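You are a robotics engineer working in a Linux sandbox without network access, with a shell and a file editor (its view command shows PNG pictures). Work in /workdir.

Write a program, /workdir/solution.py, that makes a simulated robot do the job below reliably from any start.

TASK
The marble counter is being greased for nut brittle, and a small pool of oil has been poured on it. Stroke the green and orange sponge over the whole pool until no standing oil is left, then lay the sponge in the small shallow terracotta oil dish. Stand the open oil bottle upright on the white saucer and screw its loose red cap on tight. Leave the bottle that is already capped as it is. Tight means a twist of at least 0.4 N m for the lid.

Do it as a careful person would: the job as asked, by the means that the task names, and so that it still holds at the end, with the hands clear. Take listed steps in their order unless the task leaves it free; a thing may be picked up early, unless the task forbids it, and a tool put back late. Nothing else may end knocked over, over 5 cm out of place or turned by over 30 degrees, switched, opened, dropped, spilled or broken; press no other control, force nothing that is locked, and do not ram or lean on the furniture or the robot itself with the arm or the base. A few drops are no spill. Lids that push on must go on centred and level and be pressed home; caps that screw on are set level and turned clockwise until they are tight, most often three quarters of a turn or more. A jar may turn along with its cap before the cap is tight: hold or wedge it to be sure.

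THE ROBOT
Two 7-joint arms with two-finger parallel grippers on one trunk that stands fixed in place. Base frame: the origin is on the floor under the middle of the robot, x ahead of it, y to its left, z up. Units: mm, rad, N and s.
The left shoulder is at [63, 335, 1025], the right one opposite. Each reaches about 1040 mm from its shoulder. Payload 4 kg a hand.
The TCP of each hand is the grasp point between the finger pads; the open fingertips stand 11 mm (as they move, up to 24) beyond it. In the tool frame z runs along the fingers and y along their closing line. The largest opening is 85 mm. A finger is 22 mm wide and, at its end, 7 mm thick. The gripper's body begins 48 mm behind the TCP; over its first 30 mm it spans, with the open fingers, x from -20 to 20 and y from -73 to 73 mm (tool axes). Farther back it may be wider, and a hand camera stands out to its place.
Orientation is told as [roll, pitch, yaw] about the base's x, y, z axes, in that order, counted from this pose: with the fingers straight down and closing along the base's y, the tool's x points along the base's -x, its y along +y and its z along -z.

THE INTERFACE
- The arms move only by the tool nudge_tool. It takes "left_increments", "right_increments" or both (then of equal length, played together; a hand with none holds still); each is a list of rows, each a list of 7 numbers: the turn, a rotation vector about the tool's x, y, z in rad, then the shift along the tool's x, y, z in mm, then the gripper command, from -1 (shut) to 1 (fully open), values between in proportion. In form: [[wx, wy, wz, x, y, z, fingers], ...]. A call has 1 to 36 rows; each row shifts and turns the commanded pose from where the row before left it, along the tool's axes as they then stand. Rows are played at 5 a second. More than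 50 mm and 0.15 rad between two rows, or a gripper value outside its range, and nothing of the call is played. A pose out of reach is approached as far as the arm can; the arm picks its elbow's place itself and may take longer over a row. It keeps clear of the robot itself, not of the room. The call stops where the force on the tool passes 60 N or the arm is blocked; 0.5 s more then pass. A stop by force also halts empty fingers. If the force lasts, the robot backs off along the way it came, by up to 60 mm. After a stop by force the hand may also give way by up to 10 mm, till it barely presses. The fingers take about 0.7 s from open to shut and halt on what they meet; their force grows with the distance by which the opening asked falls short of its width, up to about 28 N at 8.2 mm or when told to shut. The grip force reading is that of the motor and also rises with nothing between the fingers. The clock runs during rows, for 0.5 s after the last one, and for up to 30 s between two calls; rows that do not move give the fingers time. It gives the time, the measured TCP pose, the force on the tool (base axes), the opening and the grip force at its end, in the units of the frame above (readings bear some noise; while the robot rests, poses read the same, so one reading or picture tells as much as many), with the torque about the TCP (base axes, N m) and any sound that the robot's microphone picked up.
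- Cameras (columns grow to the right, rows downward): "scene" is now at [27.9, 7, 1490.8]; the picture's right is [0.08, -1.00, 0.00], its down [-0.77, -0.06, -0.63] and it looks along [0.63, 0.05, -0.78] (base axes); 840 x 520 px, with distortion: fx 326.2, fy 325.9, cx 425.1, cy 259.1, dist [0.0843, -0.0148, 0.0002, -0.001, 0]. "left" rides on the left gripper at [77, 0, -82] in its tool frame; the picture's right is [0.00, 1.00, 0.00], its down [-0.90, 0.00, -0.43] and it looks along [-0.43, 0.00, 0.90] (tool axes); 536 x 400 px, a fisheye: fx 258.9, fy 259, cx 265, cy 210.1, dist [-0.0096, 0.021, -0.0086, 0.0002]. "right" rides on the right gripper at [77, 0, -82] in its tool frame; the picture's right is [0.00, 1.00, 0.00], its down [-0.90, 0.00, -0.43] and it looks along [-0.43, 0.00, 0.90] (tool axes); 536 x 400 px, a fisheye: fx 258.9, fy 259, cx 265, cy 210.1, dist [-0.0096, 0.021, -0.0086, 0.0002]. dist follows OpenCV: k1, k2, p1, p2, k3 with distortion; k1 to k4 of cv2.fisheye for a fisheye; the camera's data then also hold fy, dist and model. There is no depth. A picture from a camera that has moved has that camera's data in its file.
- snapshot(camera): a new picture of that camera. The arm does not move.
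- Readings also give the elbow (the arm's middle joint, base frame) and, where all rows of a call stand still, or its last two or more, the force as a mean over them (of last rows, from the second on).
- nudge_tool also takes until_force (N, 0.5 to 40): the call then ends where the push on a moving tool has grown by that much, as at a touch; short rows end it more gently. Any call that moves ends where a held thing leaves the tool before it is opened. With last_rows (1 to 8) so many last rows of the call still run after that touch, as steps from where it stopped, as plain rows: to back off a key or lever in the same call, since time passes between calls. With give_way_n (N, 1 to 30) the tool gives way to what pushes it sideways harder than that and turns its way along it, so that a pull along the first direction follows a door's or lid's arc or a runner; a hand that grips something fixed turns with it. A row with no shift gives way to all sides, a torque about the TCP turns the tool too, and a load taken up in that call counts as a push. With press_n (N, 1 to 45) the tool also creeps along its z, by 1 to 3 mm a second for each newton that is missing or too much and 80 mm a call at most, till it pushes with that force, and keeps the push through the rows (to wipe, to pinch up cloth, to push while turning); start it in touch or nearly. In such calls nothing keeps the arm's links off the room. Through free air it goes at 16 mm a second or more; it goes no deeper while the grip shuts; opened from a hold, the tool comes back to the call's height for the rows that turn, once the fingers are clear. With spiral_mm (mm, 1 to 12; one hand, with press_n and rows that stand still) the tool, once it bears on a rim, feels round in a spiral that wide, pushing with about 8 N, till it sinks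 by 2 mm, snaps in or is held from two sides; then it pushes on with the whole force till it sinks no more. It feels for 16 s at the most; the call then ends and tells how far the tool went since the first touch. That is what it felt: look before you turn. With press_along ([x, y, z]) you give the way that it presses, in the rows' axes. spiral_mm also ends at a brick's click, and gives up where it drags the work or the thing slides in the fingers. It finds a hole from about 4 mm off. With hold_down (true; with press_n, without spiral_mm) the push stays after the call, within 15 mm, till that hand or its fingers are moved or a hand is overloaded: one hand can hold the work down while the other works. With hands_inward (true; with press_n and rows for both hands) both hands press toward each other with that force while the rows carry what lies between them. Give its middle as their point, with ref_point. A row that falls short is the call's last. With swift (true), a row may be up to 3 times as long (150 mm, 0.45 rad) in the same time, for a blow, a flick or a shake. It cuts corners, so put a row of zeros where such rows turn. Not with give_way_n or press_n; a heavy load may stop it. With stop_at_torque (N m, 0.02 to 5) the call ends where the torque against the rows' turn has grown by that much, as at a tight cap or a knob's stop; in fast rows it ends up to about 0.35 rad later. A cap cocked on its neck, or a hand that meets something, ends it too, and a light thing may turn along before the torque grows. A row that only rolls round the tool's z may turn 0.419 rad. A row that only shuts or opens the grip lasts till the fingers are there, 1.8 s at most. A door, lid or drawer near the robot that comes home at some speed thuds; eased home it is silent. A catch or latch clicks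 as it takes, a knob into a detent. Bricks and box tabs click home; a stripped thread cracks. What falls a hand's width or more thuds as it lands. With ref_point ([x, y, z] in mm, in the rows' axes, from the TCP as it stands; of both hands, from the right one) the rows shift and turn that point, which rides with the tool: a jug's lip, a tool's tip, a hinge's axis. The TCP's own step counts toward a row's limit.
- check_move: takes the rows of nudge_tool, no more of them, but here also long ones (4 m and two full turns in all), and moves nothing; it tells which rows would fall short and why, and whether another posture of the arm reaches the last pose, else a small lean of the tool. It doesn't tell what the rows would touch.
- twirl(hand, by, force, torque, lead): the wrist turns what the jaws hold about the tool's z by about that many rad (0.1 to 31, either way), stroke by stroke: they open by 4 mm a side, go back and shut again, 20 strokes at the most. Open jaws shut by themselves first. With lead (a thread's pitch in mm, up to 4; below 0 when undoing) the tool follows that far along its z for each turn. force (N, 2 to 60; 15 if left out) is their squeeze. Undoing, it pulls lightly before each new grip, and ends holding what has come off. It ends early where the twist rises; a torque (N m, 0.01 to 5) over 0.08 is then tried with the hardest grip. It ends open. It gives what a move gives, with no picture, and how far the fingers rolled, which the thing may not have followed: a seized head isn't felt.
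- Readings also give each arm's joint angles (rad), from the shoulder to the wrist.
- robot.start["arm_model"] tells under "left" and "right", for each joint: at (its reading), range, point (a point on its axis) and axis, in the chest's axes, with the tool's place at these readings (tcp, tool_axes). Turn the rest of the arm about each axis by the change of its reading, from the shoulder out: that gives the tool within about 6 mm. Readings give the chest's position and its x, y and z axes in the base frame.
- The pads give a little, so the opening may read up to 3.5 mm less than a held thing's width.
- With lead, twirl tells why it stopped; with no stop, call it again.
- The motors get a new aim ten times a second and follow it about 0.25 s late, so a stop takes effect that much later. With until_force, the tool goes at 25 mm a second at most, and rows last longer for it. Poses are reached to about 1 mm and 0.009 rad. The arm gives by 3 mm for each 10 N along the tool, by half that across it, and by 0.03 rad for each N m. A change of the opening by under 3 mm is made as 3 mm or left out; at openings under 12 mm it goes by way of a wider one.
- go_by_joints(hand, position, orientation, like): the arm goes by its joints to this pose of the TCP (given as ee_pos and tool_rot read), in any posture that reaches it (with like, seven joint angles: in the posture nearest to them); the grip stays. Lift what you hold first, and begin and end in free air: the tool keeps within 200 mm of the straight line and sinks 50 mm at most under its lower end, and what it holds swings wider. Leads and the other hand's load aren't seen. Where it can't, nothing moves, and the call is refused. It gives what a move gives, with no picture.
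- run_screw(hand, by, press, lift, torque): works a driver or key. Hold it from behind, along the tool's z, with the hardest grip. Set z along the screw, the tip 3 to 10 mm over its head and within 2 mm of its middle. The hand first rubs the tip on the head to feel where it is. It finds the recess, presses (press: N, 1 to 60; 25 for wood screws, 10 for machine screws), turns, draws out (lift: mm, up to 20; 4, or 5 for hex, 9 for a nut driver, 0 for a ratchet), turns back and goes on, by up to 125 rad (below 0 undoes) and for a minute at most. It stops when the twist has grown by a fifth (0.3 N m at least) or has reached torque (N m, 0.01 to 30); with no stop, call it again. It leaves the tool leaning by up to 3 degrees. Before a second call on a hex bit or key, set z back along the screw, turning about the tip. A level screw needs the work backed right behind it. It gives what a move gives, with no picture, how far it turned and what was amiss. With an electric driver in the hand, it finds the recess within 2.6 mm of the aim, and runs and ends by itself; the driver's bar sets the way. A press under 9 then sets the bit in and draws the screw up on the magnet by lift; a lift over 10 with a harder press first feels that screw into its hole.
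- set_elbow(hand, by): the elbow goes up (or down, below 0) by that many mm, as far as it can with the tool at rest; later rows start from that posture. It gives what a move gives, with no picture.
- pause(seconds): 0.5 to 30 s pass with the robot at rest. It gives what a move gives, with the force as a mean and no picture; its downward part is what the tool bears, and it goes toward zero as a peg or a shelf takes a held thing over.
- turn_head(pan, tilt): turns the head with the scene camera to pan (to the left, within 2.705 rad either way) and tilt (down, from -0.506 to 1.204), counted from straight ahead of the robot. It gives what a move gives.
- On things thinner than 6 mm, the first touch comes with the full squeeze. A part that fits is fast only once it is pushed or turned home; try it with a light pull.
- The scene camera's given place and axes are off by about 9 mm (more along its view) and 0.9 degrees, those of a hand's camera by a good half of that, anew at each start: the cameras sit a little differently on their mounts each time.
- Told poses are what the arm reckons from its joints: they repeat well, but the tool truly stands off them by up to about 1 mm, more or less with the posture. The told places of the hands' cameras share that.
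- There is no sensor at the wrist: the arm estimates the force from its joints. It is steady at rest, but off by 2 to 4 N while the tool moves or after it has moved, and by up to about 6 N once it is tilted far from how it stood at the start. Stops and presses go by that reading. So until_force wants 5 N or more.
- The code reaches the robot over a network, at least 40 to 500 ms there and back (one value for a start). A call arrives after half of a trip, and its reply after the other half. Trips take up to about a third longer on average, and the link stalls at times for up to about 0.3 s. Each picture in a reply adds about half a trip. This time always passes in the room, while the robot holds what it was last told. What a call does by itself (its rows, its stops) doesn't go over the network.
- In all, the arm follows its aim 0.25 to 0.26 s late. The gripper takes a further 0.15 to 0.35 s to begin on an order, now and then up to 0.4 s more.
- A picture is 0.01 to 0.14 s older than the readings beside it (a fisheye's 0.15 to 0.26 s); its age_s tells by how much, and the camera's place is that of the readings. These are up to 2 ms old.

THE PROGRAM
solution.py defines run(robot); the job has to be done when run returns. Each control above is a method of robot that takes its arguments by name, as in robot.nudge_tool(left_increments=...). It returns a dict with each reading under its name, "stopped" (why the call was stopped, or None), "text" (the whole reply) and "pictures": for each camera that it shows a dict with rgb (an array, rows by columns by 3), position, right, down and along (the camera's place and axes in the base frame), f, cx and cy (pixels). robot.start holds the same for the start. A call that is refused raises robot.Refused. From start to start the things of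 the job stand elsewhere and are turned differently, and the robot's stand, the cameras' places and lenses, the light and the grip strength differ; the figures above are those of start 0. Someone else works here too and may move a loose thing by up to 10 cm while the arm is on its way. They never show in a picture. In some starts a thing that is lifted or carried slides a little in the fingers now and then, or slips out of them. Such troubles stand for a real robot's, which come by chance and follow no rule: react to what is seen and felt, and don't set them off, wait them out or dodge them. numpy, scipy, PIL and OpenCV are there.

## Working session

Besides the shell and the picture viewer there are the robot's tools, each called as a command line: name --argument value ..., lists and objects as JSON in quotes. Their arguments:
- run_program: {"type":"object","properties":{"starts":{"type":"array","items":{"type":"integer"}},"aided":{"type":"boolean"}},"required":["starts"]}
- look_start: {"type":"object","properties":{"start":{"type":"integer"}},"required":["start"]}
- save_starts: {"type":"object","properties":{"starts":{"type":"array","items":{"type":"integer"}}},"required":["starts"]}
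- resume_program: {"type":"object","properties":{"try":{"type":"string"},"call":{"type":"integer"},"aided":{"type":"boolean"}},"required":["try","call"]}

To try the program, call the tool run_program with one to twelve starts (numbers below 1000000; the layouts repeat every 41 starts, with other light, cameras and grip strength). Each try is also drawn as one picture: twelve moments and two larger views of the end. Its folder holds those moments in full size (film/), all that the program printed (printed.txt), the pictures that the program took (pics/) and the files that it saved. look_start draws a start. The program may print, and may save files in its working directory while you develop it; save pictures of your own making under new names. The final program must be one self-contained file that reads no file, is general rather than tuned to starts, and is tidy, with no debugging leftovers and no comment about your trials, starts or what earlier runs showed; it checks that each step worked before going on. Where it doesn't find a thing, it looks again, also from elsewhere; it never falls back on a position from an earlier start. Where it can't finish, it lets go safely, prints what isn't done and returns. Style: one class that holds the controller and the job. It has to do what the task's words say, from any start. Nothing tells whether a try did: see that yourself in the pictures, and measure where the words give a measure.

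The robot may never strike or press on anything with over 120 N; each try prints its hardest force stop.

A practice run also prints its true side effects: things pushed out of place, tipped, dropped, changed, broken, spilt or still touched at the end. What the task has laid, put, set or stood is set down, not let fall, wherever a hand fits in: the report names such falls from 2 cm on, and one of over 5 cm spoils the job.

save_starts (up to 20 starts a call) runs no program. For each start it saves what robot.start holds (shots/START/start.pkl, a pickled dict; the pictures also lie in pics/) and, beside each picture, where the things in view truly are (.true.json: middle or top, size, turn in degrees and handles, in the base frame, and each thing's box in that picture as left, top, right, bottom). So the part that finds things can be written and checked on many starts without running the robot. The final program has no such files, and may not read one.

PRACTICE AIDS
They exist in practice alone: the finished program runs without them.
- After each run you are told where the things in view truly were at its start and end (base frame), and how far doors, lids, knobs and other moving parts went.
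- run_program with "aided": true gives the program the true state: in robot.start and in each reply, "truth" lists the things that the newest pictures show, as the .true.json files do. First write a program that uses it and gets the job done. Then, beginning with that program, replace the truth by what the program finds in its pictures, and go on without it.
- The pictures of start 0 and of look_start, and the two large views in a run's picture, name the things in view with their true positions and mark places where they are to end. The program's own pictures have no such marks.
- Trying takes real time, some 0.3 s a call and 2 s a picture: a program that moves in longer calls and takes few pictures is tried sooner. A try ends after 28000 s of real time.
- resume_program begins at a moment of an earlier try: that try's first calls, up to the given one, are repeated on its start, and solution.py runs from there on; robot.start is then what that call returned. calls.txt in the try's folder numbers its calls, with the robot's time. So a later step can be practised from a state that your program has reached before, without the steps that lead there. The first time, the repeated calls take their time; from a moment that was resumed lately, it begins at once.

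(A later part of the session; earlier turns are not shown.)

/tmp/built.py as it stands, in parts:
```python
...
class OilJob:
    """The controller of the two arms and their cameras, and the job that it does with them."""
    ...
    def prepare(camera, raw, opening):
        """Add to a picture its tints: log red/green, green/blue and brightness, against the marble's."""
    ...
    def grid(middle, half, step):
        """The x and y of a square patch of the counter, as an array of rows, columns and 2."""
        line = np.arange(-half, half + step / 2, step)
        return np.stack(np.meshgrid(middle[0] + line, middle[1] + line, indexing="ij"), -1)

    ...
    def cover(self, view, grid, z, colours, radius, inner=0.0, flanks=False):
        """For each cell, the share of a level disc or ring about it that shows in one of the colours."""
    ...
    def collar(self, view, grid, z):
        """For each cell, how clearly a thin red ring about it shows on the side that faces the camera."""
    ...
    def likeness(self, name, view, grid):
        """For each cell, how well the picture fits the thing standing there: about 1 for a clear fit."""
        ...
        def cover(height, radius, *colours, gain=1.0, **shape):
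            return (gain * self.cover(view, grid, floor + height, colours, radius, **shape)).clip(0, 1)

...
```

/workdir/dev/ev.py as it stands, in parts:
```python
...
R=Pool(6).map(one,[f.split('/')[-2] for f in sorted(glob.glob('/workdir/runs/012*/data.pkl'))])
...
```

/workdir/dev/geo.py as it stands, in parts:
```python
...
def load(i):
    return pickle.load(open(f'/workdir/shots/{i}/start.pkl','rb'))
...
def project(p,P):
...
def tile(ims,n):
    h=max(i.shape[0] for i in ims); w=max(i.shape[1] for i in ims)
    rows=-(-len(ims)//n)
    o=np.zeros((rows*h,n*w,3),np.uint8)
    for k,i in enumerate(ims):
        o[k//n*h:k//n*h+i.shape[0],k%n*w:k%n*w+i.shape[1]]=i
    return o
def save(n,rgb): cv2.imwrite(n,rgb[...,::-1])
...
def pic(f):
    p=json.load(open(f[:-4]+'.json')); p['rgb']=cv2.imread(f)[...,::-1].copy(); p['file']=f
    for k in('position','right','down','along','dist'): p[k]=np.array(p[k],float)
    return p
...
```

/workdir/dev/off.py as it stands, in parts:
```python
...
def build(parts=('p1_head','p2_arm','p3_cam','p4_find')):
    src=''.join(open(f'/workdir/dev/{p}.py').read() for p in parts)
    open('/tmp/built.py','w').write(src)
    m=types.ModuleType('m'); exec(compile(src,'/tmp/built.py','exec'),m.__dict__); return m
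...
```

```bash
cd /workdir/dev; cat dbg.py; echo ------; cat off.py; echo -----; cat geo.py; echo ----; cat mock.py; echo ----; cat t.sh mk.sh; ls /workdir /workdir/runs; ls /workdir/runs/015_start0 /workdir/runs/015_start0/pics | head -120
```

```text
# ---- dev logging only
np.set_printoptions(precision=1, suppress=True, linewidth=220)
_N = {'sponge': 'polishing pad', 'dish': 'board oil dish', 'saucer': 'saucer', 'cap': 'lid', 'bottle': 'oil bottle', 'capped bottle': 'vinegar bottle', 'mortar': 'stone mortar'}


class Dbg(OilJob):
    n = 0
    T = {}
    rel = None

    def log(self, *a):
        print(f"[{self.n} t{self.state['time']:.0f}]", *a)

    def call(self, name, **k):
        r = super().call(name, **k)
        self.n += 1
        for t in r.get('truth') or []:
            key = t['name']
            if key == 'lid':
                v = self.T.get('vinegar bottle')
                if t['centre'][2] > 1100 and (v is None or np.hypot(t['centre'][0] - v['centre'][0], t['centre'][1] - v['centre'][1]) < 25): key = 'vlid'
            old = self.T.get(key)
            if old and key in _N.values() and key not in [_N.get(h) for h in self.held.values()] and np.linalg.norm(np.subtract(old['centre'], t['centre'])) > 4:
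                self.log('   TRUTH', key, old['centre'], '->', t['centre'], 'tilt', t.get('tilt'), 'held', list(self.held.values()))
            self.T[key] = t
            for h, nm in self.held.items():
                if nm and _N[nm] == key:
                    rel = np.r_[self.tool(h)[1].T @ (np.array(t['centre']) - self.tool(h)[0]), t.get('tilt') or 0]
                    if self.rel is None or np.abs(rel - self.rel).max() > 2.5: self.log('   INHAND', nm, rel, 'at', t['centre']); self.rel = rel
        if r.get('stopped'): self.log('   stopped:', r['stopped'][:150].replace('stopped in ', ''), [self.state[h + '_ft_force'] for h in self.SIDE if h + '_increments' in k])
        if 'sound' in r.get('text', '') or 'heard' in r.get('text', ''): self.log('   SOUND', [l for l in r['text'].split('\n') if 'sound' in l or 'heard' in l])
        return r

    def find(self, name, views, middle, within):
        p = super().find(name, views, middle, within)
        t = self.T.get(_N.get(name))
        self.log('find', name, [v['camera'][0] for v in views] if len(views) < 3 else len(views), p, 'err', None if p is None or t is None else p[:2] - t['centre'][:2], 'score', np.round(self.dbg, 2).tolist() if self.dbg.dtype != np.float32 else [round(float(x), 2) for x in self.dbg])
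        return p

    def calibrate(self, views, *a):
        ok = super().calibrate(views, *a); self.log('calib', views[0]['camera'], ok, self.mount[views[0]['camera']]); return ok

    def align_head(self, *a):
        super().align_head(*a); self.log('head', self.mount['scene'], 'pestle', self.at.get('pestle'))

    def approach(self, name, plan, *a):
        def p():
            r = plan(); self.log('plan', name, r[0], r[1][:3], np.degrees(r[1][3:]), round(r[2])); return r
        return super().approach(name, p, *a)

    def grip(self, hand, o):
        w = super().grip(hand, o); self.log('grip', hand, o, '->', w, 'F', self.state[hand + '_grip_force'], self.pose(hand)[:3]); return w

    def sponge_ahead(self, hand):
        a = super().sponge_ahead(hand); self.log('sponge ahead', a); return a

    def standing_oil(self, hand):
        o = super().standing_oil(hand); self.log('oil cells', len(o)); return o

    def twist(self, hand):
        t = super().twist(hand); self.log('twist', np.round(t, 2).tolist(), self.pose(hand)[:3], 'hd %.2f' % self.pose(hand)[3], 'F', self.state[hand + '_ft_force'], self.state[self.other(hand) + '_ft_force']); return t

    def put_down(self, hand, pose, slack=12):
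        r = super().put_down(hand, pose, slack); self.log('put_down', self.held[hand], r, self.pose(hand)[:3] - pose[:3]); return r


def run(robot):
    import traceback
    try:
        Dbg(robot).run()
    except Exception:
        traceback.print_exc(file=__import__('sys').stdout)
    print(' ' * 3000)
------
import sys, glob, pickle, numpy as np, cv2, types, time
sys.path.insert(0,'/workdir/dev')
from geo import tile, save
np.set_printoptions(precision=1, suppress=True, linewidth=200)
def build(parts=('p1_head','p2_arm','p3_cam','p4_find')):
    src=''.join(open(f'/workdir/dev/{p}.py').read() for p in parts)
    open('/tmp/built.py','w').write(src)
    m=types.ModuleType('m'); exec(compile(src,'/tmp/built.py','exec'),m.__dict__); return m
class R: pass
def sets(m,pat='*'):
    for f in sorted(glob.glob(f'/workdir/runs/{pat}/data.pkl')):
        d=pickle.load(open(f,'rb')); r=R(); r.start=d['start']; j=m.OilJob(r)
        V={k:j.prepare(v[1],v[0],v[2]) for k,v in d.items() if isinstance(v,tuple)}
        yield f.split('/')[-2],j,V,d
-----
import pickle, json, numpy as np, cv2
def load(i):
    return pickle.load(open(f'/workdir/shots/{i}/start.pkl','rb'))
def truth(i):
    T={}
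    for c in ['scene','left','right']:
        for t in json.load(open(f'/workdir/shots/{i}/pics/000_{c}.true.json'))['things']:
            T.setdefault(t['name'],t)
    return T
def project(p,P):
    P=np.asarray(P,float); R=np.array([p['right'],p['down'],p['along']],float)
    c=(P-np.array(p['position']))@R.T
    d=p['dist']
    if p['model']=='fisheye':
        r=np.hypot(c[...,0],c[...,1])+1e-9; th=np.arctan2(r,c[...,2])
        td=th*(1+d[0]*th**2+d[1]*th**4+d[2]*th**6+d[3]*th**8)
        x=c[...,0]/r*td; y=c[...,1]/r*td
    else:
        a=c[...,0]/c[...,2]; b=c[...,1]/c[...,2]; r2=a*a+b*b
        k=1+d[0]*r2+d[1]*r2**2+d[4]*r2**3
        x=a*k+2*d[2]*a*b+d[3]*(r2+2*a*a); y=b*k+d[2]*(r2+2*b*b)+2*d[3]*a*b
    return np.stack([p['f']*x+p['cx'],p['fy']*y+p['cy']],-1)
def tile(ims,n):
    h=max(i.shape[0] for i in ims); w=max(i.shape[1] for i in ims)
    rows=-(-len(ims)//n)
    o=np.zeros((rows*h,n*w,3),np.uint8)
    for k,i in enumerate(ims):
        o[k//n*h:k//n*h+i.shape[0],k%n*w:k%n*w+i.shape[1]]=i
    return o
def save(n,rgb): cv2.imwrite(n,rgb[...,::-1])
import glob
def pic(f):
    p=json.load(open(f[:-4]+'.json')); p['rgb']=cv2.imread(f)[...,::-1].copy(); p['file']=f
    for k in('position','right','down','along','dist'): p[k]=np.array(p[k],float)
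    return p
def rundir(r): return glob.glob(f'/workdir/runs/{int(r):03d}_*')[0]
def pics(r,pat='*'): return [pic(f) for f in sorted(glob.glob(f'{rundir(r)}/pics/{pat}.png'))]
def sheet(ps,n=3,out='/tmp/a.png',k=1):
    ims=[]
    for p in ps:
        im=p['rgb'].copy()
        if k!=1: im=cv2.resize(im,None,fx=k,fy=k,interpolation=cv2.INTER_AREA if k<1 else cv2.INTER_CUBIC)
        cv2.putText(im,p['file'].split('/')[-1][:-4],(5,18),0,0.6,(255,255,0),1); ims.append(im)
    save(out,tile(ims,n))
def last(): return int(sorted(glob.glob('/workdir/runs/*'))[-1].split('/')[-1][:3])
def overview(r=None,n=5,k=0.65,sel=slice(None)):
    ps=[p for p in pics(r or last()) if '000' not in p['file']]
    for p in ps:
        if 'scene' in p['file']: p['rgb']=cv2.resize(p['rgb'][60:360,230:632],(536,400))
    sheet(ps[sel],n=n,k=k)
----
import sys; sys.path.insert(0,'/workdir/dev')
from off import *
import geo, json
from scipy.spatial.transform import Rotation
m=build(('p1_head','p2_arm','p3_cam','p4_find','p5_job'))
def things(i):
    T={}
    for c in ['scene','left','right']:
        for t in json.load(open(f'/workdir/shots/{i}/pics/000_{c}.true.json'))['things']:
            T.setdefault(t['name'] if t['name']!='lid' else ('lid' if t['centre'][2]<1000 else 'vlid'),t)
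    return T
def layout(i):
    T=things(i); c=lambda n:np.array(T[n]['centre'][:2],float)
    ref=[(n,o) for n,o in(('stone mortar',(925,-15)),('vinegar bottle',(837,136)),('lid',(720,-50)),('hob front left knob',(490,260))) if n in T][0]
    off=np.round((c(ref[0])-ref[1])/50)*50
    at={'pool':off+[448,111],'cap':off+[720,-50],'capped bottle':off+[837,136],'mortar':off+[925,-15],'pestle':np.r_[off+[947,-101],-1.32]}
    for k,n in(('dish','board oil dish'),('saucer','saucer'),('bottle','oil bottle')):
        if n not in T: return None
        at[k]=c(n)
    if 'polishing pad' not in T: return None
    q=np.array(T['polishing pad']['corners'])[:,:2]; e=sorted([q[1]-q[0],q[2]-q[1]],key=np.linalg.norm)[1]
    at['sponge']=np.r_[c('polishing pad'),np.arctan2(e[1],e[0])]
    return at
class Mock(m.OilJob):
    def __init__(s,i,at):
        r=R(); r.start=geo.load(i); r.Refused=KeyError; super().__init__(r); s.at=dict(at); s.P={h:s.home(h) for h in s.SIDE}
        s.middle=np.mean([at[k][:2] for k in('pool','sponge','dish','saucer','cap')],0); s.log=[]; s.n=0
    def pose(s,h): return s.P[h].copy()
    def width(s,h): return s.opening[h] or (30 if s.held[h] else 67)
    def grip(s,h,o): s.opening[h]=o; return s.width(h)
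    def move(s,h,*ps,step=0,turn=0,**o):
        for p in ps:
            r=s.reach(h,np.linspace(s.P[h],p,10)).min()
            if r<-6: s.log.append(f'!reach {h} {r:.0f} {p}')
            s.P[h]=np.array(p,float)
        if 'until_force' in o: s.P[h][2]+=12 if s.held[h]!='cap' else 8
        return bool(o)
    def call(s,*a,**k): pass
    def picture(s,c): pass
    def find(s,name,*a): return s.at[name]
    def holds(s,h): return True
    def sponge_ahead(s,h): return 0
    def calibrate(s,*a): return True
    def standing_oil(s,h): s.watch(h,'pool'); return []
    def screw(s,h):
        p,mm=s.over_neck(h,np.radians(np.arange(0,25,3)),s.STROKE); s.log.append(f'screw {np.degrees(p[3]):.0f}/{np.degrees(p[4]):.0f} m{mm:.0f}'); s.P[h]=p
    def travel(s,h,g):
        a=s.pose(h); v,c=s.route(h,a,g,s.held[h]); pts=np.concatenate([np.linspace(p,q,40) for p,q in zip([a,*v],[*v,g])]); room=s.room(h,pts,load=s.held[h])
        if s.held[h]=='bottle' or room.min()<10 or c>1e5: s.log.append(f'[{s.held[h]} room{room.min():.0f} up{pts[:,2].max()-a[2]:.0f} c{c:.0f}]')
        s.check(c<1e5,f'no way {h} {a} {g}'); s.move(h,*v,g)
    def approach(s,name,plan,*o):
        p=plan(); s.log.append(f'{name}:{p[0][0]} {np.degrees(p[1][3]):.0f}/{np.degrees(p[1][4]):.0f} m{p[2]:.0f}'); return super().approach(name,lambda:p,*o)
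def one(a):
    i,seed=a; at=layout(i)
    if at is None: return f'{i} incomplete'
    tag=''
    if seed:
        rg=np.random.default_rng(seed*100+i); k=['sponge','dish','saucer','cap','bottle'][(i+seed)%5]
        rad={'pool':35,'sponge':54,'dish':52,'saucer':68,'cap':16,'bottle':34,'capped bottle':34,'mortar':63}; off=at['cap']-[720,-50]
        for _ in range(500):
            a=rg.uniform(0,6.28); p=at[k][:2]+rg.uniform(50,100)*np.array([np.cos(a),np.sin(a)]); q=p-off
            if all(np.linalg.norm(p-at[n][:2])>rad[n]+rad[k]+8 for n in rad if n!=k) and 335+rad[k]*.7<q[0]<1045-rad[k] and -110+rad[k]*.7<q[1]<215-rad[k]: at[k]=np.r_[p,at[k][2:]+0.4]; tag=f' moved {k} to {p}'; break
    j=Mock(i,at); t=time.time()
    try:
        if not seed:
            for h in j.SIDE: j.study_counter(h); j.park(h)
        for st in(j.wipe_pool,j.lay_sponge,j.stand_bottle,j.cap_bottle): st()
    except RuntimeError as e: j.log.append('FAIL '+str(e))
    return f'{i}{tag} b{at["bottle"]} {time.time()-t:.0f}s '+' '.join(j.log)
if __name__=='__main__':
    from multiprocessing import Pool
    seed=int(sys.argv[1]); ids=[int(x) for x in sys.argv[2:]] or range(30)
    for o in Pool(2).imap(one,[(i,seed) for i in ids]): print(o,flush=True)
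----
#!/bin/bash
# t.sh RUNDIR [from-line] [width]
sed -e 's/, / /g' -e 's/ *$//' -e 's/  */ /g' -e 's/the force on the tool changed by as much as was asked.*\[\[/touch [[/' /workdir/runs/$1/printed.txt | tail -n +${2:-21} | cut -c1-${3:-170}
cd /workdir/dev; cat p1_head.py p2_arm.py p3_cam.py p4_find.py p5_job.py $1 > ../solution.py; python3 -m py_compile ../solution.py && wc -l ../solution.py
/workdir:
__pycache__
dev
pics
runs
shots
solution.py
start0

/workdir/runs:
003_start13
004_start0
005_start13
006_start13
007_start13
008_start13
009_start13
010_start13
011_start13
012_start0
012_start1
012_start17
012_start6
012_start8
012_start9
013_start0
014_start0
015_start0
015_start1
/workdir/runs/015_start0:
calls.txt
film
film.png
pics
printed.txt
solution.py

/workdir/runs/015_start0/pics:
000_left.json
000_left.png
000_right.json
000_right.png
000_scene.json
000_scene.png
006_scene.json
006_scene.png
009_left.json
009_left.png
014_right.json
014_right.png
019_left.json
019_left.png
023_left.json
023_left.png
027_left.json
027_left.png
031_left.json
031_left.png
036_right.json
036_right.png
040_right.json
040_right.png
044_right.json
044_right.png
048_right.json
048_right.png
055_left.json
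055_left.png
058_left.json
058_left.png
065_left.json
065_left.png
074_left.json
074_left.png
077_left.json
077_left.png
081_left.json
081_left.png
083_left.json
083_left.png
087_left.json
087_left.png
089_left.json
089_left.png
096_left.json
096_left.png
101_left.json
101_left.png
104_left.json
104_left.png
114_right.json
114_right.png
116_left.json
116_left.png
123_left.json
123_left.png
132_left.json
132_left.png
137_scene.json
137_scene.png
142_left.json
142_left.png
148_scene.json
148_scene.png
153_left.json
153_left.png
159_scene.json
159_scene.png
164_left.json
164_left.png
170_scene.json
170_scene.png
175_left.json
175_left.png
181_scene.json
181_scene.png
186_left.json
186_left.png
192_scene.json
192_scene.png
197_left.json
197_left.png
203_scene.json
203_scene.png
208_left.json
208_left.png
214_scene.json
214_scene.png
219_left.json
219_left.png
225_scene.json
225_scene.png
230_left.json
230_left.png
235_scene.json
235_scene.png
240_left.json
240_left.png
245_scene.json
245_scene.png
250_left.json
250_left.png
255_scene.json
255_scene.png
260_left.json
260_left.png
265_scene.json
265_scene.png
270_left.json
```

```bash
cd /workdir/dev; ./t.sh /workdir/runs/015_start0 1 200 | head -150
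```

```text
sed: can't read /workdir/runs//workdir/runs/015_start0/printed.txt: No such file or directory
```

```bash
cd /workdir/dev; ./t.sh 015_start0 1 200 | head -90; echo; ./t.sh 015_start1 20 200 | head -70
```

```text
[5 t11] find pool ['s'] [443.2 110.1] err None score [0.9]
[5 t11] find sponge ['s'] [563.3 -5. 1.4] err [-11.7 -1. ] score [3.27]
[5 t11] find dish ['s'] [652.8 135.3] err [-18.2 -7.7] score [0.93]
[5 t11] find saucer ['s'] [407.8 -43.1] err [-7.2 1.9] score [1.23]
[5 t11] find cap ['s'] [704.6 -51.1] err None score [0.81]
[13 t24] find bottle ['l' 'r'] [752.9 22.8] err [-0.1 -6.2] score [1.09 0.16]
[13 t24] find capped bottle ['l' 'r'] [836.4 133. ] err [-0.6 -3. ] score [0.87 0.7]
[13 t24] find mortar ['l' 'r'] [922.2 -21. ] err [-2.8 -6. ] score [0.83 0.8]
[25 t43] calib left True [ 0.7 0.9 2.8 -0. -1.6 -5.1]
[38 t68] calib right True [ 0.5 -3.1 -2. 1.3 1.1 -0.1]
[39 t73] find pool 8 [447.1 111.3] err None score [0.94 0.97 0.97 0.97 0.95 0.96 0.96 0.94]
[39 t73] find sponge 8 [573.3 -6.3 1.4] err [-1.7 -2.3] score [3.85]
[39 t73] find dish 8 [669.1 140.3] err [-1.9 -2.7] score [0.73 0.59 0.22 0.18 0.92 1.06 0.88 0.01]
[39 t73] find saucer 8 [416.4 -46.7] err [ 1.4 -1.7] score [0.8 1.22 1.04 0.41 0.44 0.85 1.13 0.18]
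[39 t73] find cap 8 [722.3 -47. ] err [2.3 3. ] score [0.84 0.6 0.86 0.0 0.29 0.0 0.0 0.0]
[39 t73] find bottle ['l' 'r'] [755.7 27.2] err [ 2.7 -1.8] score [1.02 0.59]
[39 t73] find capped bottle ['l' 'r'] [839.2 135.8] err [ 2.2 -0.2] score [0.89 0.77]
[39 t73] find mortar ['l' 'r'] [928.8 -17.5] err [ 3.8 -2.5] score [0.87 0.98]
[39 t73] head [ 7. -0.9 -11.2 2.1 -2. -2.4] pestle [ 952.1 -104.4 -1.3]
[39 t73] plan sponge left [573.8 -3.5 962.6] [-101.1 15. ] 209
[40 t76] grip left 85.0 -> 85.1 F 0.0 [ 330.6 400.6 1238.7]
[43 t81] find sponge ['l'] [574.9 -4.6 1.4] err [-0.1 -0.6] score [5.4]
[46 t84] find sponge ['l'] [574.4 -3.9 1.4] err [-0.6 0.1] score [5.67]
[49 t89] grip left 44.0 -> 45.9 F 6.1 [575.4 -1.4 965.7]
[50 t90] INHAND sponge [-2.2 -0. 22.8 0. ] at [574.0 -5.0 953.0]
[52 t91] sponge ahead 0.0
[59 t110] sponge ahead 0.0
[61 t111] oil cells 0
[64 t120] sponge ahead 0.0
[66 t121] find dish ['l'] [669. 142.6] err [-2. -0.4] score [1.13]
[69 t125] sponge ahead 0.0
[71 t126] sponge ahead 0.0
[73 t130] INHAND sponge [-1.6 -0.3 19.6 0. ] at [670.0 143.0 966.0]
[73 t130] stopped: row 10 (left hand): touch [[0.1 -1.8 1.0]]
[73 t130] put_down sponge True [ 0.6 -0.3 0.7]
[74 t132] grip left 85.0 -> 85.1 F 0.0 [667.5 140. 983.6]
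[77 t135] plan bottle left [ 755.7 27.2 1112. ] [-30. 66.] 187
[78 t140] grip left 54.0 -> 54.5 F 0.2 [ 649.7 118.6 1079.9]
[81 t145] find bottle ['l'] [751.8 29.4] err [-1.2 0.4] score [1.12]
[84 t148] find bottle ['l'] [751.9 28.6] err [-1.1 -0.4] score [1.06]
[87 t152] grip left 0.0 -> 26.1 F 27.5 [ 751.8 29.3 1111.8]
[88 t153] INHAND bottle [-75.4 0.5 35.7 0. ] at [753.0 28.0 1040.0]
[92 t164] find saucer ['r'] [414.3 -46.9] err [-0.7 -1.9] score [0.71]
[96 t170] stopped: row 10 (left hand): touch [[-0.8 -1.0 3.6]]
[96 t170] put_down bottle True [0.4 0.4 0.1]
[97 t171] grip left 54.0 -> 54.5 F 0.0 [ 414.7 -46.5 1117.2]
[100 t175] find bottle ['l'] [414.4 -49.5] err [-1.6 -1.5] score [0.75]
[102 t181] plan bottle right [ 414.4 -49.5 1001. ] [90. 80.] 144
[103 t183] grip right 85.0 -> 85.1 F 0.0 [ 329.4 -398.5 1239.5]
[107 t190] find bottle ['l'] None err None score [0.03]
[112 t198] find bottle ['s'] [416.9 -49.9] err [ 0.9 -1.9] score [0.96]
[112 t198] plan bottle right [ 416.9 -49.9 1001. ] [90. 80.] 144
[113 t200] grip right 85.0 -> 85.1 F 0.1 [ 330.1 -400.1 1239.6]
[117 t207] find bottle ['l'] None err None score [0.03]
[122 t215] find bottle ['s'] [416.9 -49.8] err [ 0.9 -1.8] score [0.95]
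[122 t215] plan bottle right [ 416.9 -49.8 1001. ] [90. 80.] 144
[123 t217] grip right 85.0 -> 85.1 F 0.1 [ 329.5 -400.2 1240.5]
[127 t224] find bottle ['l'] None err None score [0.03]
[132 t232] find bottle ['s'] [416.9 -49.9] err [ 0.9 -1.9] score [0.96]
[132 t232] plan bottle right [ 416.9 -49.9 1001. ] [90. 80.] 144
[133 t234] grip right 85.0 -> 85.1 F 0.0 [ 329.8 -399.3 1241.6]
[137 t241] find bottle ['l'] None err None score [0.03]
[142 t249] find bottle ['s'] [416.9 -49.8] err [ 0.9 -1.8] score [0.98]
[142 t249] plan bottle right [ 416.9 -49.8 1001. ] [90. 80.] 144
[143 t251] grip right 85.0 -> 85.1 F 0.0 [ 330.3 -400.6 1240. ]
[147 t258] find bottle ['l'] None err None score [0.03]
[152 t266] find bottle ['s'] [416.9 -49.9] err [ 0.9 -1.9] score [0.97]
While screwing the cap on: the bottle doesn't stay in its place.
[152 t266] plan bottle right [ 416.9 -49.9 1001. ] [90. 80.] 144
[153 t268] grip right 85.0 -> 85.1 F 0.0 [ 330.8 -400.2 1240.5]
[157 t275] find bottle ['l'] None err None score [0.03]
[162 t283] find bottle ['s'] [416.9 -49.8] err [ 0.9 -1.8] score [0.98]
[162 t283] plan bottle right [ 416.9 -49.8 1001. ] [90. 80.] 144
[163 t285] grip right 85.0 -> 85.1 F 0.1 [ 327.3 -398.9 1239.4]
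[167 t292] find bottle ['l'] None err None score [0.03]
[172 t300] find bottle ['s'] [417. -49.8] err [ 1. -1.8] score [0.95]
[172 t300] plan bottle right [ 417. -49.8 1001. ] [90. 80.] 144
[173 t302] grip right 85.0 -> 85.1 F 0.2 [ 328.6 -399.2 1240.9]
[177 t309] find bottle ['l'] None err None score [0.03]
[182 t317] find bottle ['s'] [417. -49.8] err [ 1. -1.8] score [0.96]
[182 t317] plan bottle right [ 417. -49.8 1001. ] [90. 80.] 144
[183 t319] grip right 85.0 -> 85.1 F 0.1 [ 329.8 -400.3 1239.4]
[187 t326] find bottle ['l'] None err None score [0.03]
[192 t334] find bottle ['s'] [416.9 -49.8] err [ 0.9 -1.8] score [0.98]
[192 t334] plan bottle right [ 416.9 -49.8 1001. ] [90. 80.] 144
[193 t335] grip right 85.0 -> 85.1 F 0.2 [ 331.4 -400. 1240.9]
[197 t343] find bottle ['l'] None err None score [0.03]
[202 t351] find bottle ['s'] [417. -49.9] err [ 1. -1.9] score [0.96]
While screwing the cap on: the bottle doesn't stay in its place.
[202 t351] plan bottle right [ 417. -49.9 1001. ] [90. 80.] 144

[39 t69] plan sponge left [ 422.8 -105.5 962.8] [-99.6 10. ] 215
[40 t71] grip left 85.0 -> 85.1 F 0.1 [ 329.7 399.7 1239.8]
[43 t77] find sponge ['l'] [ 422.5 -107.1 1.4] err [-0.5 -0.1] score [5.11]
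[46 t80] find sponge ['l'] [ 422.2 -106.5 1.4] err [-0.8 0.5] score [5.54]
[49 t84] grip left 44.0 -> 46.0 F 7.0 [ 422.9 -104.3 965.3]
[50 t85] INHAND sponge [-0.1 -0.5 22.8 0. ] at [422.0 -108.0 952.0]
[52 t86] sponge ahead 2.0
[59 t106] sponge ahead 2.0
[61 t107] oil cells 0
[64 t112] sponge ahead 2.0
[66 t113] find dish ['l'] [597.6 -5.5] err [-1.4 -0.5] score [1.01]
[69 t117] sponge ahead 2.0
[71 t118] sponge ahead 2.0
[73 t122] INHAND sponge [ 1.2 0.1 17.6 0. ] at [599.0 -6.0 965.0]
[73 t122] stopped: row 12 (left hand): touch [[0.2 0.5 3.2]]
[73 t122] put_down sponge True [ 1.1 -0.3 -2.7]
[74 t124] grip left 85.0 -> 85.1 F 0.0 [593.8 -5. 980.2]
[77 t127] plan bottle left [ 829.6 12.8 1112. ] [-30. 51.] 155
[78 t132] grip left 54.0 -> 54.3 F 0.2 [ 577.3 -2.4 1078.8]
[81 t137] find bottle ['l'] [829.8 10.9] err [-0.2 -1.1] score [0.95]
[84 t140] find bottle ['l'] [830.9 10.1] err [ 0.9 -1.9] score [1.09]
[87 t144] grip left 0.0 -> 26.2 F 34.4 [ 831.6 10.4 1111.6]
[88 t145] INHAND bottle [-65.6 0.4 49.5 0. ] at [829.0 11.0 1041.0]
[93 t159] find saucer ['r'] [ 285.8 -146.9] err [-1.2 -1.9] score [0.66]
[97 t164] stopped: row 11 (left hand): touch [[2.9 1.7 1.0]]
[97 t164] put_down bottle True [-0.1 0.1 0.6]
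[98 t166] grip left 54.0 -> 54.3 F 0.0 [ 285.6 -146.7 1117.6]
[101 t169] find bottle ['l'] None err None score [0.2]
While standing the bottle on the saucer: the bottle isn't upright in the saucer's middle.
[102 t171] grip left 85.0 -> 85.1 F 0.0 [ 207.7 -146.6 1180.3]
[104 t174] grip right 85.0 -> 85.1 F 0.1 [ 274. -310.3 1062. ]
[107 t179] plan bottle left [ 285.8 -146.9 1117. ] [-90. 66.] 186
[108 t184] grip left 54.0 -> 54.3 F 0.1 [ 187.4 -119.3 1203.6]
[111 t186] find bottle ['l'] None err None score [0.19]
[115 t189] find bottle ['s'] None err None score [0.07]
[118 t191] find bottle ['l'] None err None score [0.2]
[122 t197] find bottle ['r'] None err None score [0.2]
[126 t203] find bottle ['l'] None err None score [0.2]
[130 t208] find bottle ['r'] None err None score [0.0]
[134 t213] find bottle ['l'] None err None score [0.18]
[138 t217] find bottle ['r'] None err None score [0.0]
[142 t223] find bottle ['l'] None err None score [0.0]
[146 t233] find bottle ['r'] None err None score [0.0]
While standing the bottle on the saucer: the bottle is nowhere to be seen.
[147 t237] plan bottle right [ 285.8 -146.9 1117. ] [-5. 54.] 186
[148 t241] grip right 54.0 -> 54.3 F 0.1 [ 329.9 -400. 1241.3]
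[151 t245] find bottle ['r'] None err None score [0.39]
[155 t250] find bottle ['s'] [ 283.7 -146.5] err [0.7 1.5] score [0.61]
[155 t250] plan bottle left [ 283.7 -146.5 1117. ] [-90. 66.] 186
[156 t255] grip left 54.0 -> 54.3 F 0.1 [ 327.1 397.3 1241.3]
[159 t260] find bottle ['l'] [ 283. -147.6] err [-0. 0.4] score [1.15]
[162 t263] find bottle ['l'] [ 282.3 -147.8] err [-0.7 0.2] score [1.06]
[165 t267] grip left 0.0 -> 25.8 F 33.6 [ 282.3 -148.6 1117.5]
[166 t268] INHAND bottle [-76.6 -0. 34. 0. ] at [283.0 -147.0 1045.0]
[170 t280] find saucer ['r'] [ 286. -147.4] err [-1. -2.4] score [0.72]
[175 t290] put_down bottle False [-1.6 -0.9 28. ]
While standing the bottle on the saucer: the saucer isn't under the bottle.
[178 t298] stopped: row 9 (left hand): touch [[-1.1 1.3 0.3]]
[178 t298] put_down bottle True [ 0.8 -0.2 0. ]
[179 t300] grip left 54.0 -> 54.0 F 0.0 [ 282.1 -148.9 1117.5]
[181 t304] grip right 85.0 -> 85.1 F 0.0 [ 271.1 -310.5 1062. ]
[184 t313] plan bottle left [ 282.3 -147.8 1117. ] [-90. 66.] 186
[185 t318] grip left 54.0 -> 54.0 F 0.0 [ 329.2 400. 1238.1]
[188 t323] find bottle ['l'] [ 282.9 -147. ] err [-0.1 0. ] score [0.87]
[191 t325] find bottle ['l'] [ 282.4 -147.1] err [-0.6 -0.1] score [0.93]
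[194 t329] grip left 0.0 -> 25.5 F 33.9 [ 282. -146.3 1117.5]
[199 t343] find saucer ['r'] [ 285.9 -147. ] err [-1.1 -2. ] score [0.68]
[203 t348] stopped: row 10 (left hand): touch [[2.0 2.6 2.7]]
[203 t348] put_down bottle True [-0. -0.4 0.6]
[204 t349] grip left 54.0 -> 54.0 F 0.0 [ 285.9 -147.4 1117.6]
```

```bash
cd /workdir/runs; ls 015_start1/pics | grep -c true; ls 015_start1/pics | grep png | tr '\n' ' '; echo; cat 015_start1/pics/122_left.json; echo; sed -n 165,185p 015_start1/calls.txt | cut -c1-400; ./../dev/t.sh 015_start1 88 200 | head -60
```

```text
0
000_left.png 000_right.png 000_scene.png 006_scene.png 009_left.png 014_right.png 019_left.png 023_left.png 027_left.png 031_left.png 036_right.png 040_right.png 044_right.png 047_right.png 054_left.png 057_left.png 064_left.png 073_left.png 076_left.png 079_left.png 081_left.png 085_left.png 087_left.png 094_left.png 099_left.png 103_left.png 113_right.png 115_left.png 122_left.png 134_left.png 138_scene.png 141_left.png 145_right.png 150_left.png 154_right.png 159_left.png 163_right.png 168_left.png 172_right.png 178_right.png 183_scene.png 187_left.png 190_left.png 200_right.png 202_left.png 220_left.png 223_left.png 232_right.png 234_left.png 241_left.png 248_right.png 254_scene.png 257_left.png 261_right.png 267_right.png 273_scene.png 276_left.png 280_right.png 286_right.png 292_scene.png 295_left.png 299_right.png 305_right.png 311_scene.png 314_left.png 318_right.png 324_right.png 329_scene.png 332_left.png 336_right.png 345_right.png 351_scene.png 354_left.png 358_right.png 364_right.png 369_scene.png 372_left.png 376_right.png 382_right.png 387_scene.png 390_left.png 394_right.png 400_right.png 405_scene.png 408_left.png 412_right.png 418_right.png 423_scene.png 426_left.png 430_right.png 439_right.png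 444_scene.png 447_left.png 451_right.png 457_right.png 462_scene.png 465_left.png 469_right.png 475_right.png 480_scene.png 483_left.png 487_right.png 493_right.png 498_scene.png 501_left.png 505_right.png 511_right.png 516_scene.png 519_left.png 523_right.png 532_right.png 537_scene.png 540_left.png 544_right.png 550_right.png 555_scene.png 558_left.png 562_right.png 568_right.png 573_scene.png 576_left.png 580_right.png 586_right.png 591_scene.png 594_left.png 598_right.png 604_right.png 609_scene.png 612_left.png 616_right.png 
{"position": [192.3, -146.4, 1290.8], "right": [0.0007, -1.0, 0.0021], "down": [-0.9003, -0.0016, -0.4352], "along": [0.4352, -0.0015, -0.9003], "f": 258.9, "cx": 265.0, "cy": 210.1, "fy": 259.0, "dist": [-0.0096, 0.021, -0.0086, 0.0002], "model": "fisheye", "age_s": 0.195}
165 266.9 s nudge_tool
166 268.0 s nudge_tool
167 276.9 s nudge_tool
168 279.0 s nudge_tool
169 280.1 s pause
170 280.1 s snapshot
171 281.3 s pause
172 281.4 s snapshot
173 284.7 s nudge_tool
174 285.5 s nudge_tool
175 289.6 s nudge_tool
176 290.8 s nudge_tool
177 295.9 s nudge_tool
178 298.2 s nudge_tool
179 299.9 s nudge_tool
180 302.3 s nudge_tool
181 304.0 s nudge_tool
182 306.5 s nudge_tool
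183 310.3 s nudge_tool
184 313.2 s nudge_tool
185 318.0 s nudge_tool
[203 t348] put_down bottle True [-0. -0.4 0.6]
[204 t349] grip left 54.0 -> 54.0 F 0.0 [ 285.9 -147.4 1117.6]
[207 t354] find bottle ['l'] [ 286.3 -149.2] err [-0.7 -2.2] score [0.74]
[209 t357] plan bottle left [ 286.3 -149.2 1001. ] [-30. 80.] 124
[210 t359] grip left 85.0 -> 85.1 F 0.1 [ 208.9 -118.7 1159. ]
[214 t363] find bottle ['r'] None err None score [0.19]
[219 t368] find bottle ['s'] None err None score [0.43]
[222 t370] find bottle ['l'] None err None score [0.45]
[226 t375] find bottle ['r'] [ 284.7 -149.5] err [-2.3 -2.5] score [0.8]
[227 t378] plan bottle left [ 284.7 -149.5 1001. ] [-30. 80.] 124
[228 t380] grip left 85.0 -> 85.1 F 0.1 [ 208.8 -118.8 1159. ]
[232 t384] find bottle ['r'] None err None score [0.22]
[237 t388] find bottle ['s'] None err None score [0.39]
[240 t390] find bottle ['l'] None err None score [0.42]
[244 t396] find bottle ['r'] [ 284.2 -149.5] err [-2.8 -2.5] score [0.82]
[245 t399] plan bottle left [ 284.2 -149.5 1001. ] [-30. 80.] 124
[246 t400] grip left 85.0 -> 85.1 F 0.1 [ 208.8 -118.8 1159. ]
[250 t404] find bottle ['r'] None err None score [0.22]
[255 t410] find bottle ['s'] None err None score [0.35]
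[258 t412] find bottle ['l'] None err None score [0.42]
[262 t417] find bottle ['r'] [ 284.7 -149.9] err [-2.3 -2.9] score [0.88]
[263 t421] plan bottle left [ 284.7 -149.9 1001. ] [-30. 80.] 124
[264 t422] grip left 85.0 -> 85.1 F 0.1 [ 208.8 -118.8 1159.1]
[268 t427] find bottle ['r'] None err None score [0.21]
[273 t433] find bottle ['s'] None err None score [0.41]
[276 t435] find bottle ['l'] None err None score [0.43]
[280 t440] find bottle ['r'] [ 284.6 -149.5] err [-2.4 -2.5] score [0.83]
[281 t444] plan bottle left [ 284.6 -149.5 1001. ] [-30. 80.] 124
[282 t445] grip left 85.0 -> 85.1 F 0.1 [ 208.8 -118.8 1159.1]
[286 t449] find bottle ['r'] None err None score [0.22]
[291 t454] find bottle ['s'] None err None score [0.36]
[294 t456] find bottle ['l'] None err None score [0.43]
[298 t461] find bottle ['r'] [ 284.8 -149.6] err [-2.2 -2.6] score [0.81]
While screwing the cap on: the bottle doesn't stay in its place.
[300 t466] grip left 85.0 -> 85.1 F 0.1 [ 208.8 -118.8 1159.1]
[302 t467] plan bottle left [ 284.8 -149.6 1001. ] [-30. 80.] 124
[303 t469] grip left 85.0 -> 85.1 F 0.0 [ 208.8 -118.8 1159.1]
[307 t473] find bottle ['r'] None err None score [0.25]
[312 t479] find bottle ['s'] None err None score [0.33]
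[315 t481] find bottle ['l'] None err None score [0.52]
[319 t487] find bottle ['r'] [ 284.5 -149.6] err [-2.5 -2.6] score [0.85]
[320 t491] plan bottle left [ 284.5 -149.6 1001. ] [-30. 80.] 124
[321 t492] grip left 85.0 -> 85.1 F 0.1 [ 208.8 -118.8 1159.1]
[325 t496] find bottle ['r'] None err None score [0.21]
[330 t501] find bottle ['s'] None err None score [0.4]
[333 t503] find bottle ['l'] None err None score [0.44]
[337 t508] find bottle ['r'] [ 284.6 -149.9] err [-2.4 -2.9] score [0.83]
[338 t511] plan bottle left [ 284.6 -149.9 1001. ] [-30. 80.] 124
[339 t512] grip left 85.0 -> 85.1 F 0.1 [ 208.8 -118.9 1159. ]
[343 t516] find bottle ['r'] None err None score [0.26]
[348 t521] find bottle ['s'] None err None score [0.37]
[351 t523] find bottle ['l'] None err None score [0.46]
[355 t528] find bottle ['r'] [ 284.3 -149.6] err [-2.7 -2.6] score [0.83]
[356 t531] plan bottle left [ 284.3 -149.6 1001. ] [-30. 80.] 124
[357 t532] grip left 85.0 -> 85.1 F 0.1 [ 208.8 -118.8 1159. ]
[361 t537] find bottle ['r'] None err None score [0.19]
[366 t542] find bottle ['s'] None err None score [0.4]
[369 t544] find bottle ['l'] None err None score [0.45]
[373 t548] find bottle ['r'] [ 284.5 -150. ] err [-2.5 -3. ] score [0.83]
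[374 t552] plan bottle left [ 284.5 -150. 1001. ] [-30. 80.] 124
```

```bash
cd /workdir/dev; cat ev.py; cat > ring.py <<'E'
import sys; sys.path.insert(0,'/workdir/dev')
from off import *
import geo
m=build(('p1_head','p2_arm','p3_cam','p4_find'))
def job(i,mounts):
    r=R(); r.start=geo.load(i); j=m.OilJob(r)
    for k,v in mounts.items(): j.mount[k]=np.array(v,float)
    return j
import re
def mounts(run):
    t=open(f'/workdir/runs/{run}/printed.txt').read(); o={}
    for c,v in re.findall(r'calib (\w+) True \[([^\]]*)\]',t): o[c]=[float(x) for x in v.split()]
    o['scene']=[float(x) for x in re.findall(r'head \[([^\]]*)\]',t)[0].split()]
    return o
CASES=[('015_start0',0,[('009_left',(753,29),930,85),('014_right',(753,29),930,85),('101_left',(753,29),930,54),('104_left',(753,29),930,54),('123_left',(416,-48),935,54),('132_left',(416,-48),935,54),('137_scene',(416,-48),935,0)]),
 ('015_start1',1,[('099_left',(830,12),930,54),('103_left',(830,12),930,54)]+[(n,(283,-148),935,o) for n,o in(('122_left',54),('134_left',54),('138_scene',0),('141_left',54),('145_right',85),('150_left',54),('154_right',85),('159_left',54),('163_right',85),('168_left',54),('172_right',85),('178_right',54),('183_scene',0),('187_left',54),('190_left',54),('220_left',54),('223_left',54))]+[(n,(287,-147),935,o) for n,o in(('241_left',54),('248_right',54),('254_scene',0),('257_left',85),('261_right',54))])]
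def cases():
    for run,i,L in CASES:
        j=job(i,mounts(run))
        for n,xy,fl,o in L:
            p=geo.pic(f'/workdir/runs/{run}/pics/{n}.png'); yield run[-1]+n,j,j.prepare(n.split('_')[1],p,o),np.array(xy,float),fl
if __name__=='__main__':
    ims=[]
    for n,j,v,xy,fl in cases():
        j.floor['bottle']=fl
        g=j.grid(xy,215,2.0); near=np.linalg.norm(g-xy,axis=-1)<7; far=(np.linalg.norm(g-xy,axis=-1)>16)&(np.abs(g-xy).max(-1)<140)
        c=j.collar(v,g,fl+181); k=np.unravel_index((c*near).argmax(),c.shape)
        f=lambda h,r,*col:j.cover(v,g,fl+h,col,r)[k]
        px=j.project(v,[*xy,fl+181]); d=np.r_[xy,fl+181]-v['position']
        s=j.likeness('bottle',v,g)
        print(n,'px',px.round(),'dist %.0f elev %.0f'%(np.linalg.norm(d),np.degrees(np.arcsin(-d[2]/np.linalg.norm(d)))),'collar %.2f false %.2f'%(c[k],(c*far).max()),'err',g[k]-xy,'neck %.2f sh %.2f mouth %.2f'%(f(157,10,'glass'),f(140,20,'glass'),f(187,9,'glass','dark')),'score %.2f false %.2f'%((s*near).max(),(s*far).max()))
        x,y=px.round().astype(int); im=cv2.copyMakeBorder(v['rgb'],300,300,300,300,0)[y+260:y+360,x+250:x+350] if -200<x<700 and -200<y<600 else np.zeros((100,100,3),np.uint8)
        im=cv2.resize(im,None,fx=2,fy=2,interpolation=cv2.INTER_CUBIC); cv2.putText(im,n,(2,12),0,0.45,(255,255,0),1); ims.append(im)
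    save('/tmp/a.png',tile(ims,8))
E
export OMP_NUM_THREADS=1; python3 ring.py
```

```text
import sys; sys.path.insert(0,'/workdir/dev')
from off import *
from multiprocessing import Pool
N={'pool':None,'sponge':'polishing pad','dish':'board oil dish','saucer':'saucer','cap':'lid','bottle':'oil bottle','capped bottle':'vinegar bottle','mortar':'stone mortar'}
def f(j,name,views,mid,w,tr):
    t=time.time(); p=j.find(name,views,np.array(mid,float),w)
    return ('None' if p is None else '%5.1f,%5.1f'%tuple(p[:2]-tr))+'('+' '.join('%.2f'%x for x in j.dbg)+')'
m=build(); want=sys.argv[1:] or list(N)
def one(pat):
  cv2.setNumThreads(1)
  for n,j,V,d in sets(m,pat):
    T=d['truth']; P=d['P']; O={}; F={}
    S=np.array(T['saucer']['centre'])[:2]
    tr={k:(P+[7,-1] if v is None else np.array(T[v]['centre'][:2])) for k,v in N.items()}
    pre={k:f(j,k,[V['leftfar'],V['rightfar']],[780,0],300,tr[k]) for k in('bottle','capped bottle','mortar')}
    bare=lambda g:(np.linalg.norm(g-S,axis=-1)>90)&(g[...,1]<P[1]+85)&(g[...,0]>P[0]-90)&(g[...,1]>P[1]-205)
    for h in('left','right'): j.calibrate([V[f'{h}{k}'] for k in range(4)],P+[45,-15],bare)
    for k in want:
        far=k in pre
        out=[f(j,k,[V['scene']],[780,0] if far else [560,0],300 if far else 350,tr[k])]
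        if far: out+=[pre[k]]+[f(j,k,[V[v] for v in vs],[780,0],300,tr[k]) for vs in(['leftfar'],['rightfar'],['leftfar','rightfar'])]
        else: out+=[f(j,k,[V[f'{h}{q}'] for q in range(4)],tr[k],60,tr[k]) for h in('left','right')]
        O[k]='%-3s'%n[9:]+' | '.join(out)
        if k=='sponge': continue
        g=j.grid([650,0],470,2.0)
        for v in ('scene','leftfar','rightfar','left0','right0','right2'):
            s=j.likeness(k,V[v],g)*(np.linalg.norm(g-tr[k],axis=-1)>(90 if v=='scene' else 60))
            i=np.unravel_index(s.argmax(),s.shape); F.setdefault(k,[]).append((round(float(s.max()),2),n[9:],v,g[i].astype(int).tolist()))
    return O,F
R=Pool(6).map(one,[f.split('/')[-2] for f in sorted(glob.glob('/workdir/runs/012*/data.pkl'))])
for k in want:
    print(k,sorted(sum([r[1].get(k,[]) for r in R],[]))[::-1][:4])
    for r in R: print('  ',r[0][k])
0009_left px [375. 156.] dist 338 elev 43 collar 0.68 false 0.31 err [ 3. -3.] neck 0.89 sh 0.73 mouth 1.00 score 1.08 false 0.48
0014_right px [226. 181.] dist 290 elev 52 collar 0.69 false 0.30 err [1. 1.] neck 0.49 sh 0.80 mouth 0.94 score 0.73 false 0.41
0101_left px [266. 202.] dist 195 elev 48 collar 0.79 false 0.31 err [-1. -1.] neck 0.65 sh 0.80 mouth 1.00 score 1.12 false 0.50
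0104_left px [264. 234.] dist 150 elev 55 collar 0.81 false 0.29 err [-1. -1.] neck 0.61 sh 0.79 mouth 1.00 score 1.02 false 0.47
0123_left px [268. 196.] dist 199 elev 47 collar 0.75 false 0.42 err [-1.  1.] neck 0.56 sh 0.58 mouth 0.56 score 0.78 false 0.07
0132_left px [266. 188.] dist 239 elev 51 collar 0.73 false 0.29 err [-1. -1.] neck 0.10 sh 0.21 mouth 0.28 score 0.03 false 0.02
0137_scene px [453. 278.] dist 544 elev 45 collar 0.59 false 0.41 err [ 1. -1.] neck 0.82 sh 0.87 mouth 0.92 score 0.94 false 0.19
1099_left px [272. 193.] dist 198 elev 62 collar 0.79 false 0.38 err [-1. -1.] neck 0.56 sh 0.75 mouth 1.00 score 0.92 false 0.22
1103_left px [270. 232.] dist 148 elev 71 collar 0.82 false 0.23 err [-1. -1.] neck 0.56 sh 0.68 mouth 1.00 score 1.09 false 0.15
1122_left px [272. 198.] dist 197 elev 63 collar 0.78 false 0.45 err [-1. -1.] neck 0.50 sh 0.45 mouth 0.26 score 0.21 false 0.14
1134_left px [298. 186.] dist 228 elev 61 collar 0.76 false 0.39 err [ 1. -1.] neck 0.46 sh 0.41 mouth 0.20 score 0.17 false 0.12
1138_scene px [526. 336.] dist 482 elev 53 collar 0.05 false 0.27 err [ 5. -1.] neck 0.00 sh 0.00 mouth 0.05 score 0.00 false 0.05
1141_left px [325. 188.] dist 230 elev 61 collar 0.80 false 0.33 err [ 1. -1.] neck 0.30 sh 0.44 mouth 0.23 score 0.15 false 0.16
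1145_right px [307. 346.] dist 238 elev 70 collar 0.79 false 0.24 err [-1. -1.] neck 0.07 sh 0.38 mouth 0.38 score 0.06 false 0.21
1150_left px [325. 188.] dist 230 elev 61 collar 0.79 false 0.33 err [ 1. -1.] neck 0.30 sh 0.43 mouth 0.23 score 0.14 false 0.16
1154_right px [156. 510.] dist 317 elev 44 collar 0.00 false 0.00 err [3. 3.] neck 0.00 sh 0.00 mouth 0.00 score 0.00 false 0.00
1159_left px [325. 188.] dist 230 elev 61 collar 0.79 false 0.33 err [ 1. -1.] neck 0.30 sh 0.43 mouth 0.23 score 0.14 false 0.16
1163_right px [ 84. 257.] dist 303 elev 47 collar 0.00 false 0.18 err [5. 3.] neck 0.00 sh 0.00 mouth 0.00 score 0.00 false 0.00
1168_left px [366. 596.] dist 371 elev 37 collar 0.00 false 0.00 err [-215. -215.] neck 0.00 sh 0.00 mouth 0.00 score 0.00 false 0.00
1172_right px [416. 544.] dist 360 elev 37 collar 0.00 false 0.00 err [-215. -215.] neck 0.00 sh 0.00 mouth 0.00 score 0.00 false 0.00
1178_right px [264. 206.] dist 195 elev 60 collar 0.82 false 0.48 err [-1. -1.] neck 0.56 sh 0.63 mouth 0.35 score 0.45 false 0.10
1183_scene px [526. 336.] dist 482 elev 53 collar 0.70 false 0.30 err [1. 3.] neck 0.49 sh 0.70 mouth 0.54 score 0.59 false 0.10
1187_left px [269. 193.] dist 199 elev 47 collar 0.78 false 0.31 err [-1. -1.] neck 0.68 sh 0.83 mouth 0.67 score 1.12 false 0.09
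1190_left px [270. 233.] dist 149 elev 55 collar 0.79 false 0.33 err [-1.  1.] neck 0.62 sh 0.77 mouth 0.70 score 1.00 false 0.13
1220_left px [270. 194.] dist 198 elev 47 collar 0.75 false 0.33 err [-1.  1.] neck 0.72 sh 0.84 mouth 0.58 score 0.91 false 0.08
1223_left px [271. 232.] dist 150 elev 55 collar 0.78 false 0.36 err [-1.  1.] neck 0.63 sh 0.76 mouth 0.62 score 0.90 false 0.17
1241_left px [270. 199.] dist 191 elev 48 collar 0.82 false 0.48 err [ 1. -1.] neck 0.55 sh 0.54 mouth 0.54 score 0.68 false 0.08
1248_right px [264. 189.] dist 238 elev 75 collar 0.61 false 0.25 err [-1.  1.] neck 0.20 sh 0.24 mouth 0.72 score 0.18 false 0.09
1254_scene px [525. 334.] dist 484 elev 53 collar 0.69 false 0.32 err [1. 3.] neck 0.43 sh 0.58 mouth 0.36 score 0.37 false 0.12
1257_left px [306. 203.] dist 191 elev 51 collar 0.81 false 0.42 err [ 1. -1.] neck 0.51 sh 0.54 mouth 0.40 score 0.42 false 0.11
1261_right px [308. 346.] dist 237 elev 70 collar 0.58 false 0.27 err [-1. -1.] neck 0.33 sh 0.42 mouth 0.37 score 0.18 false 0.13
```

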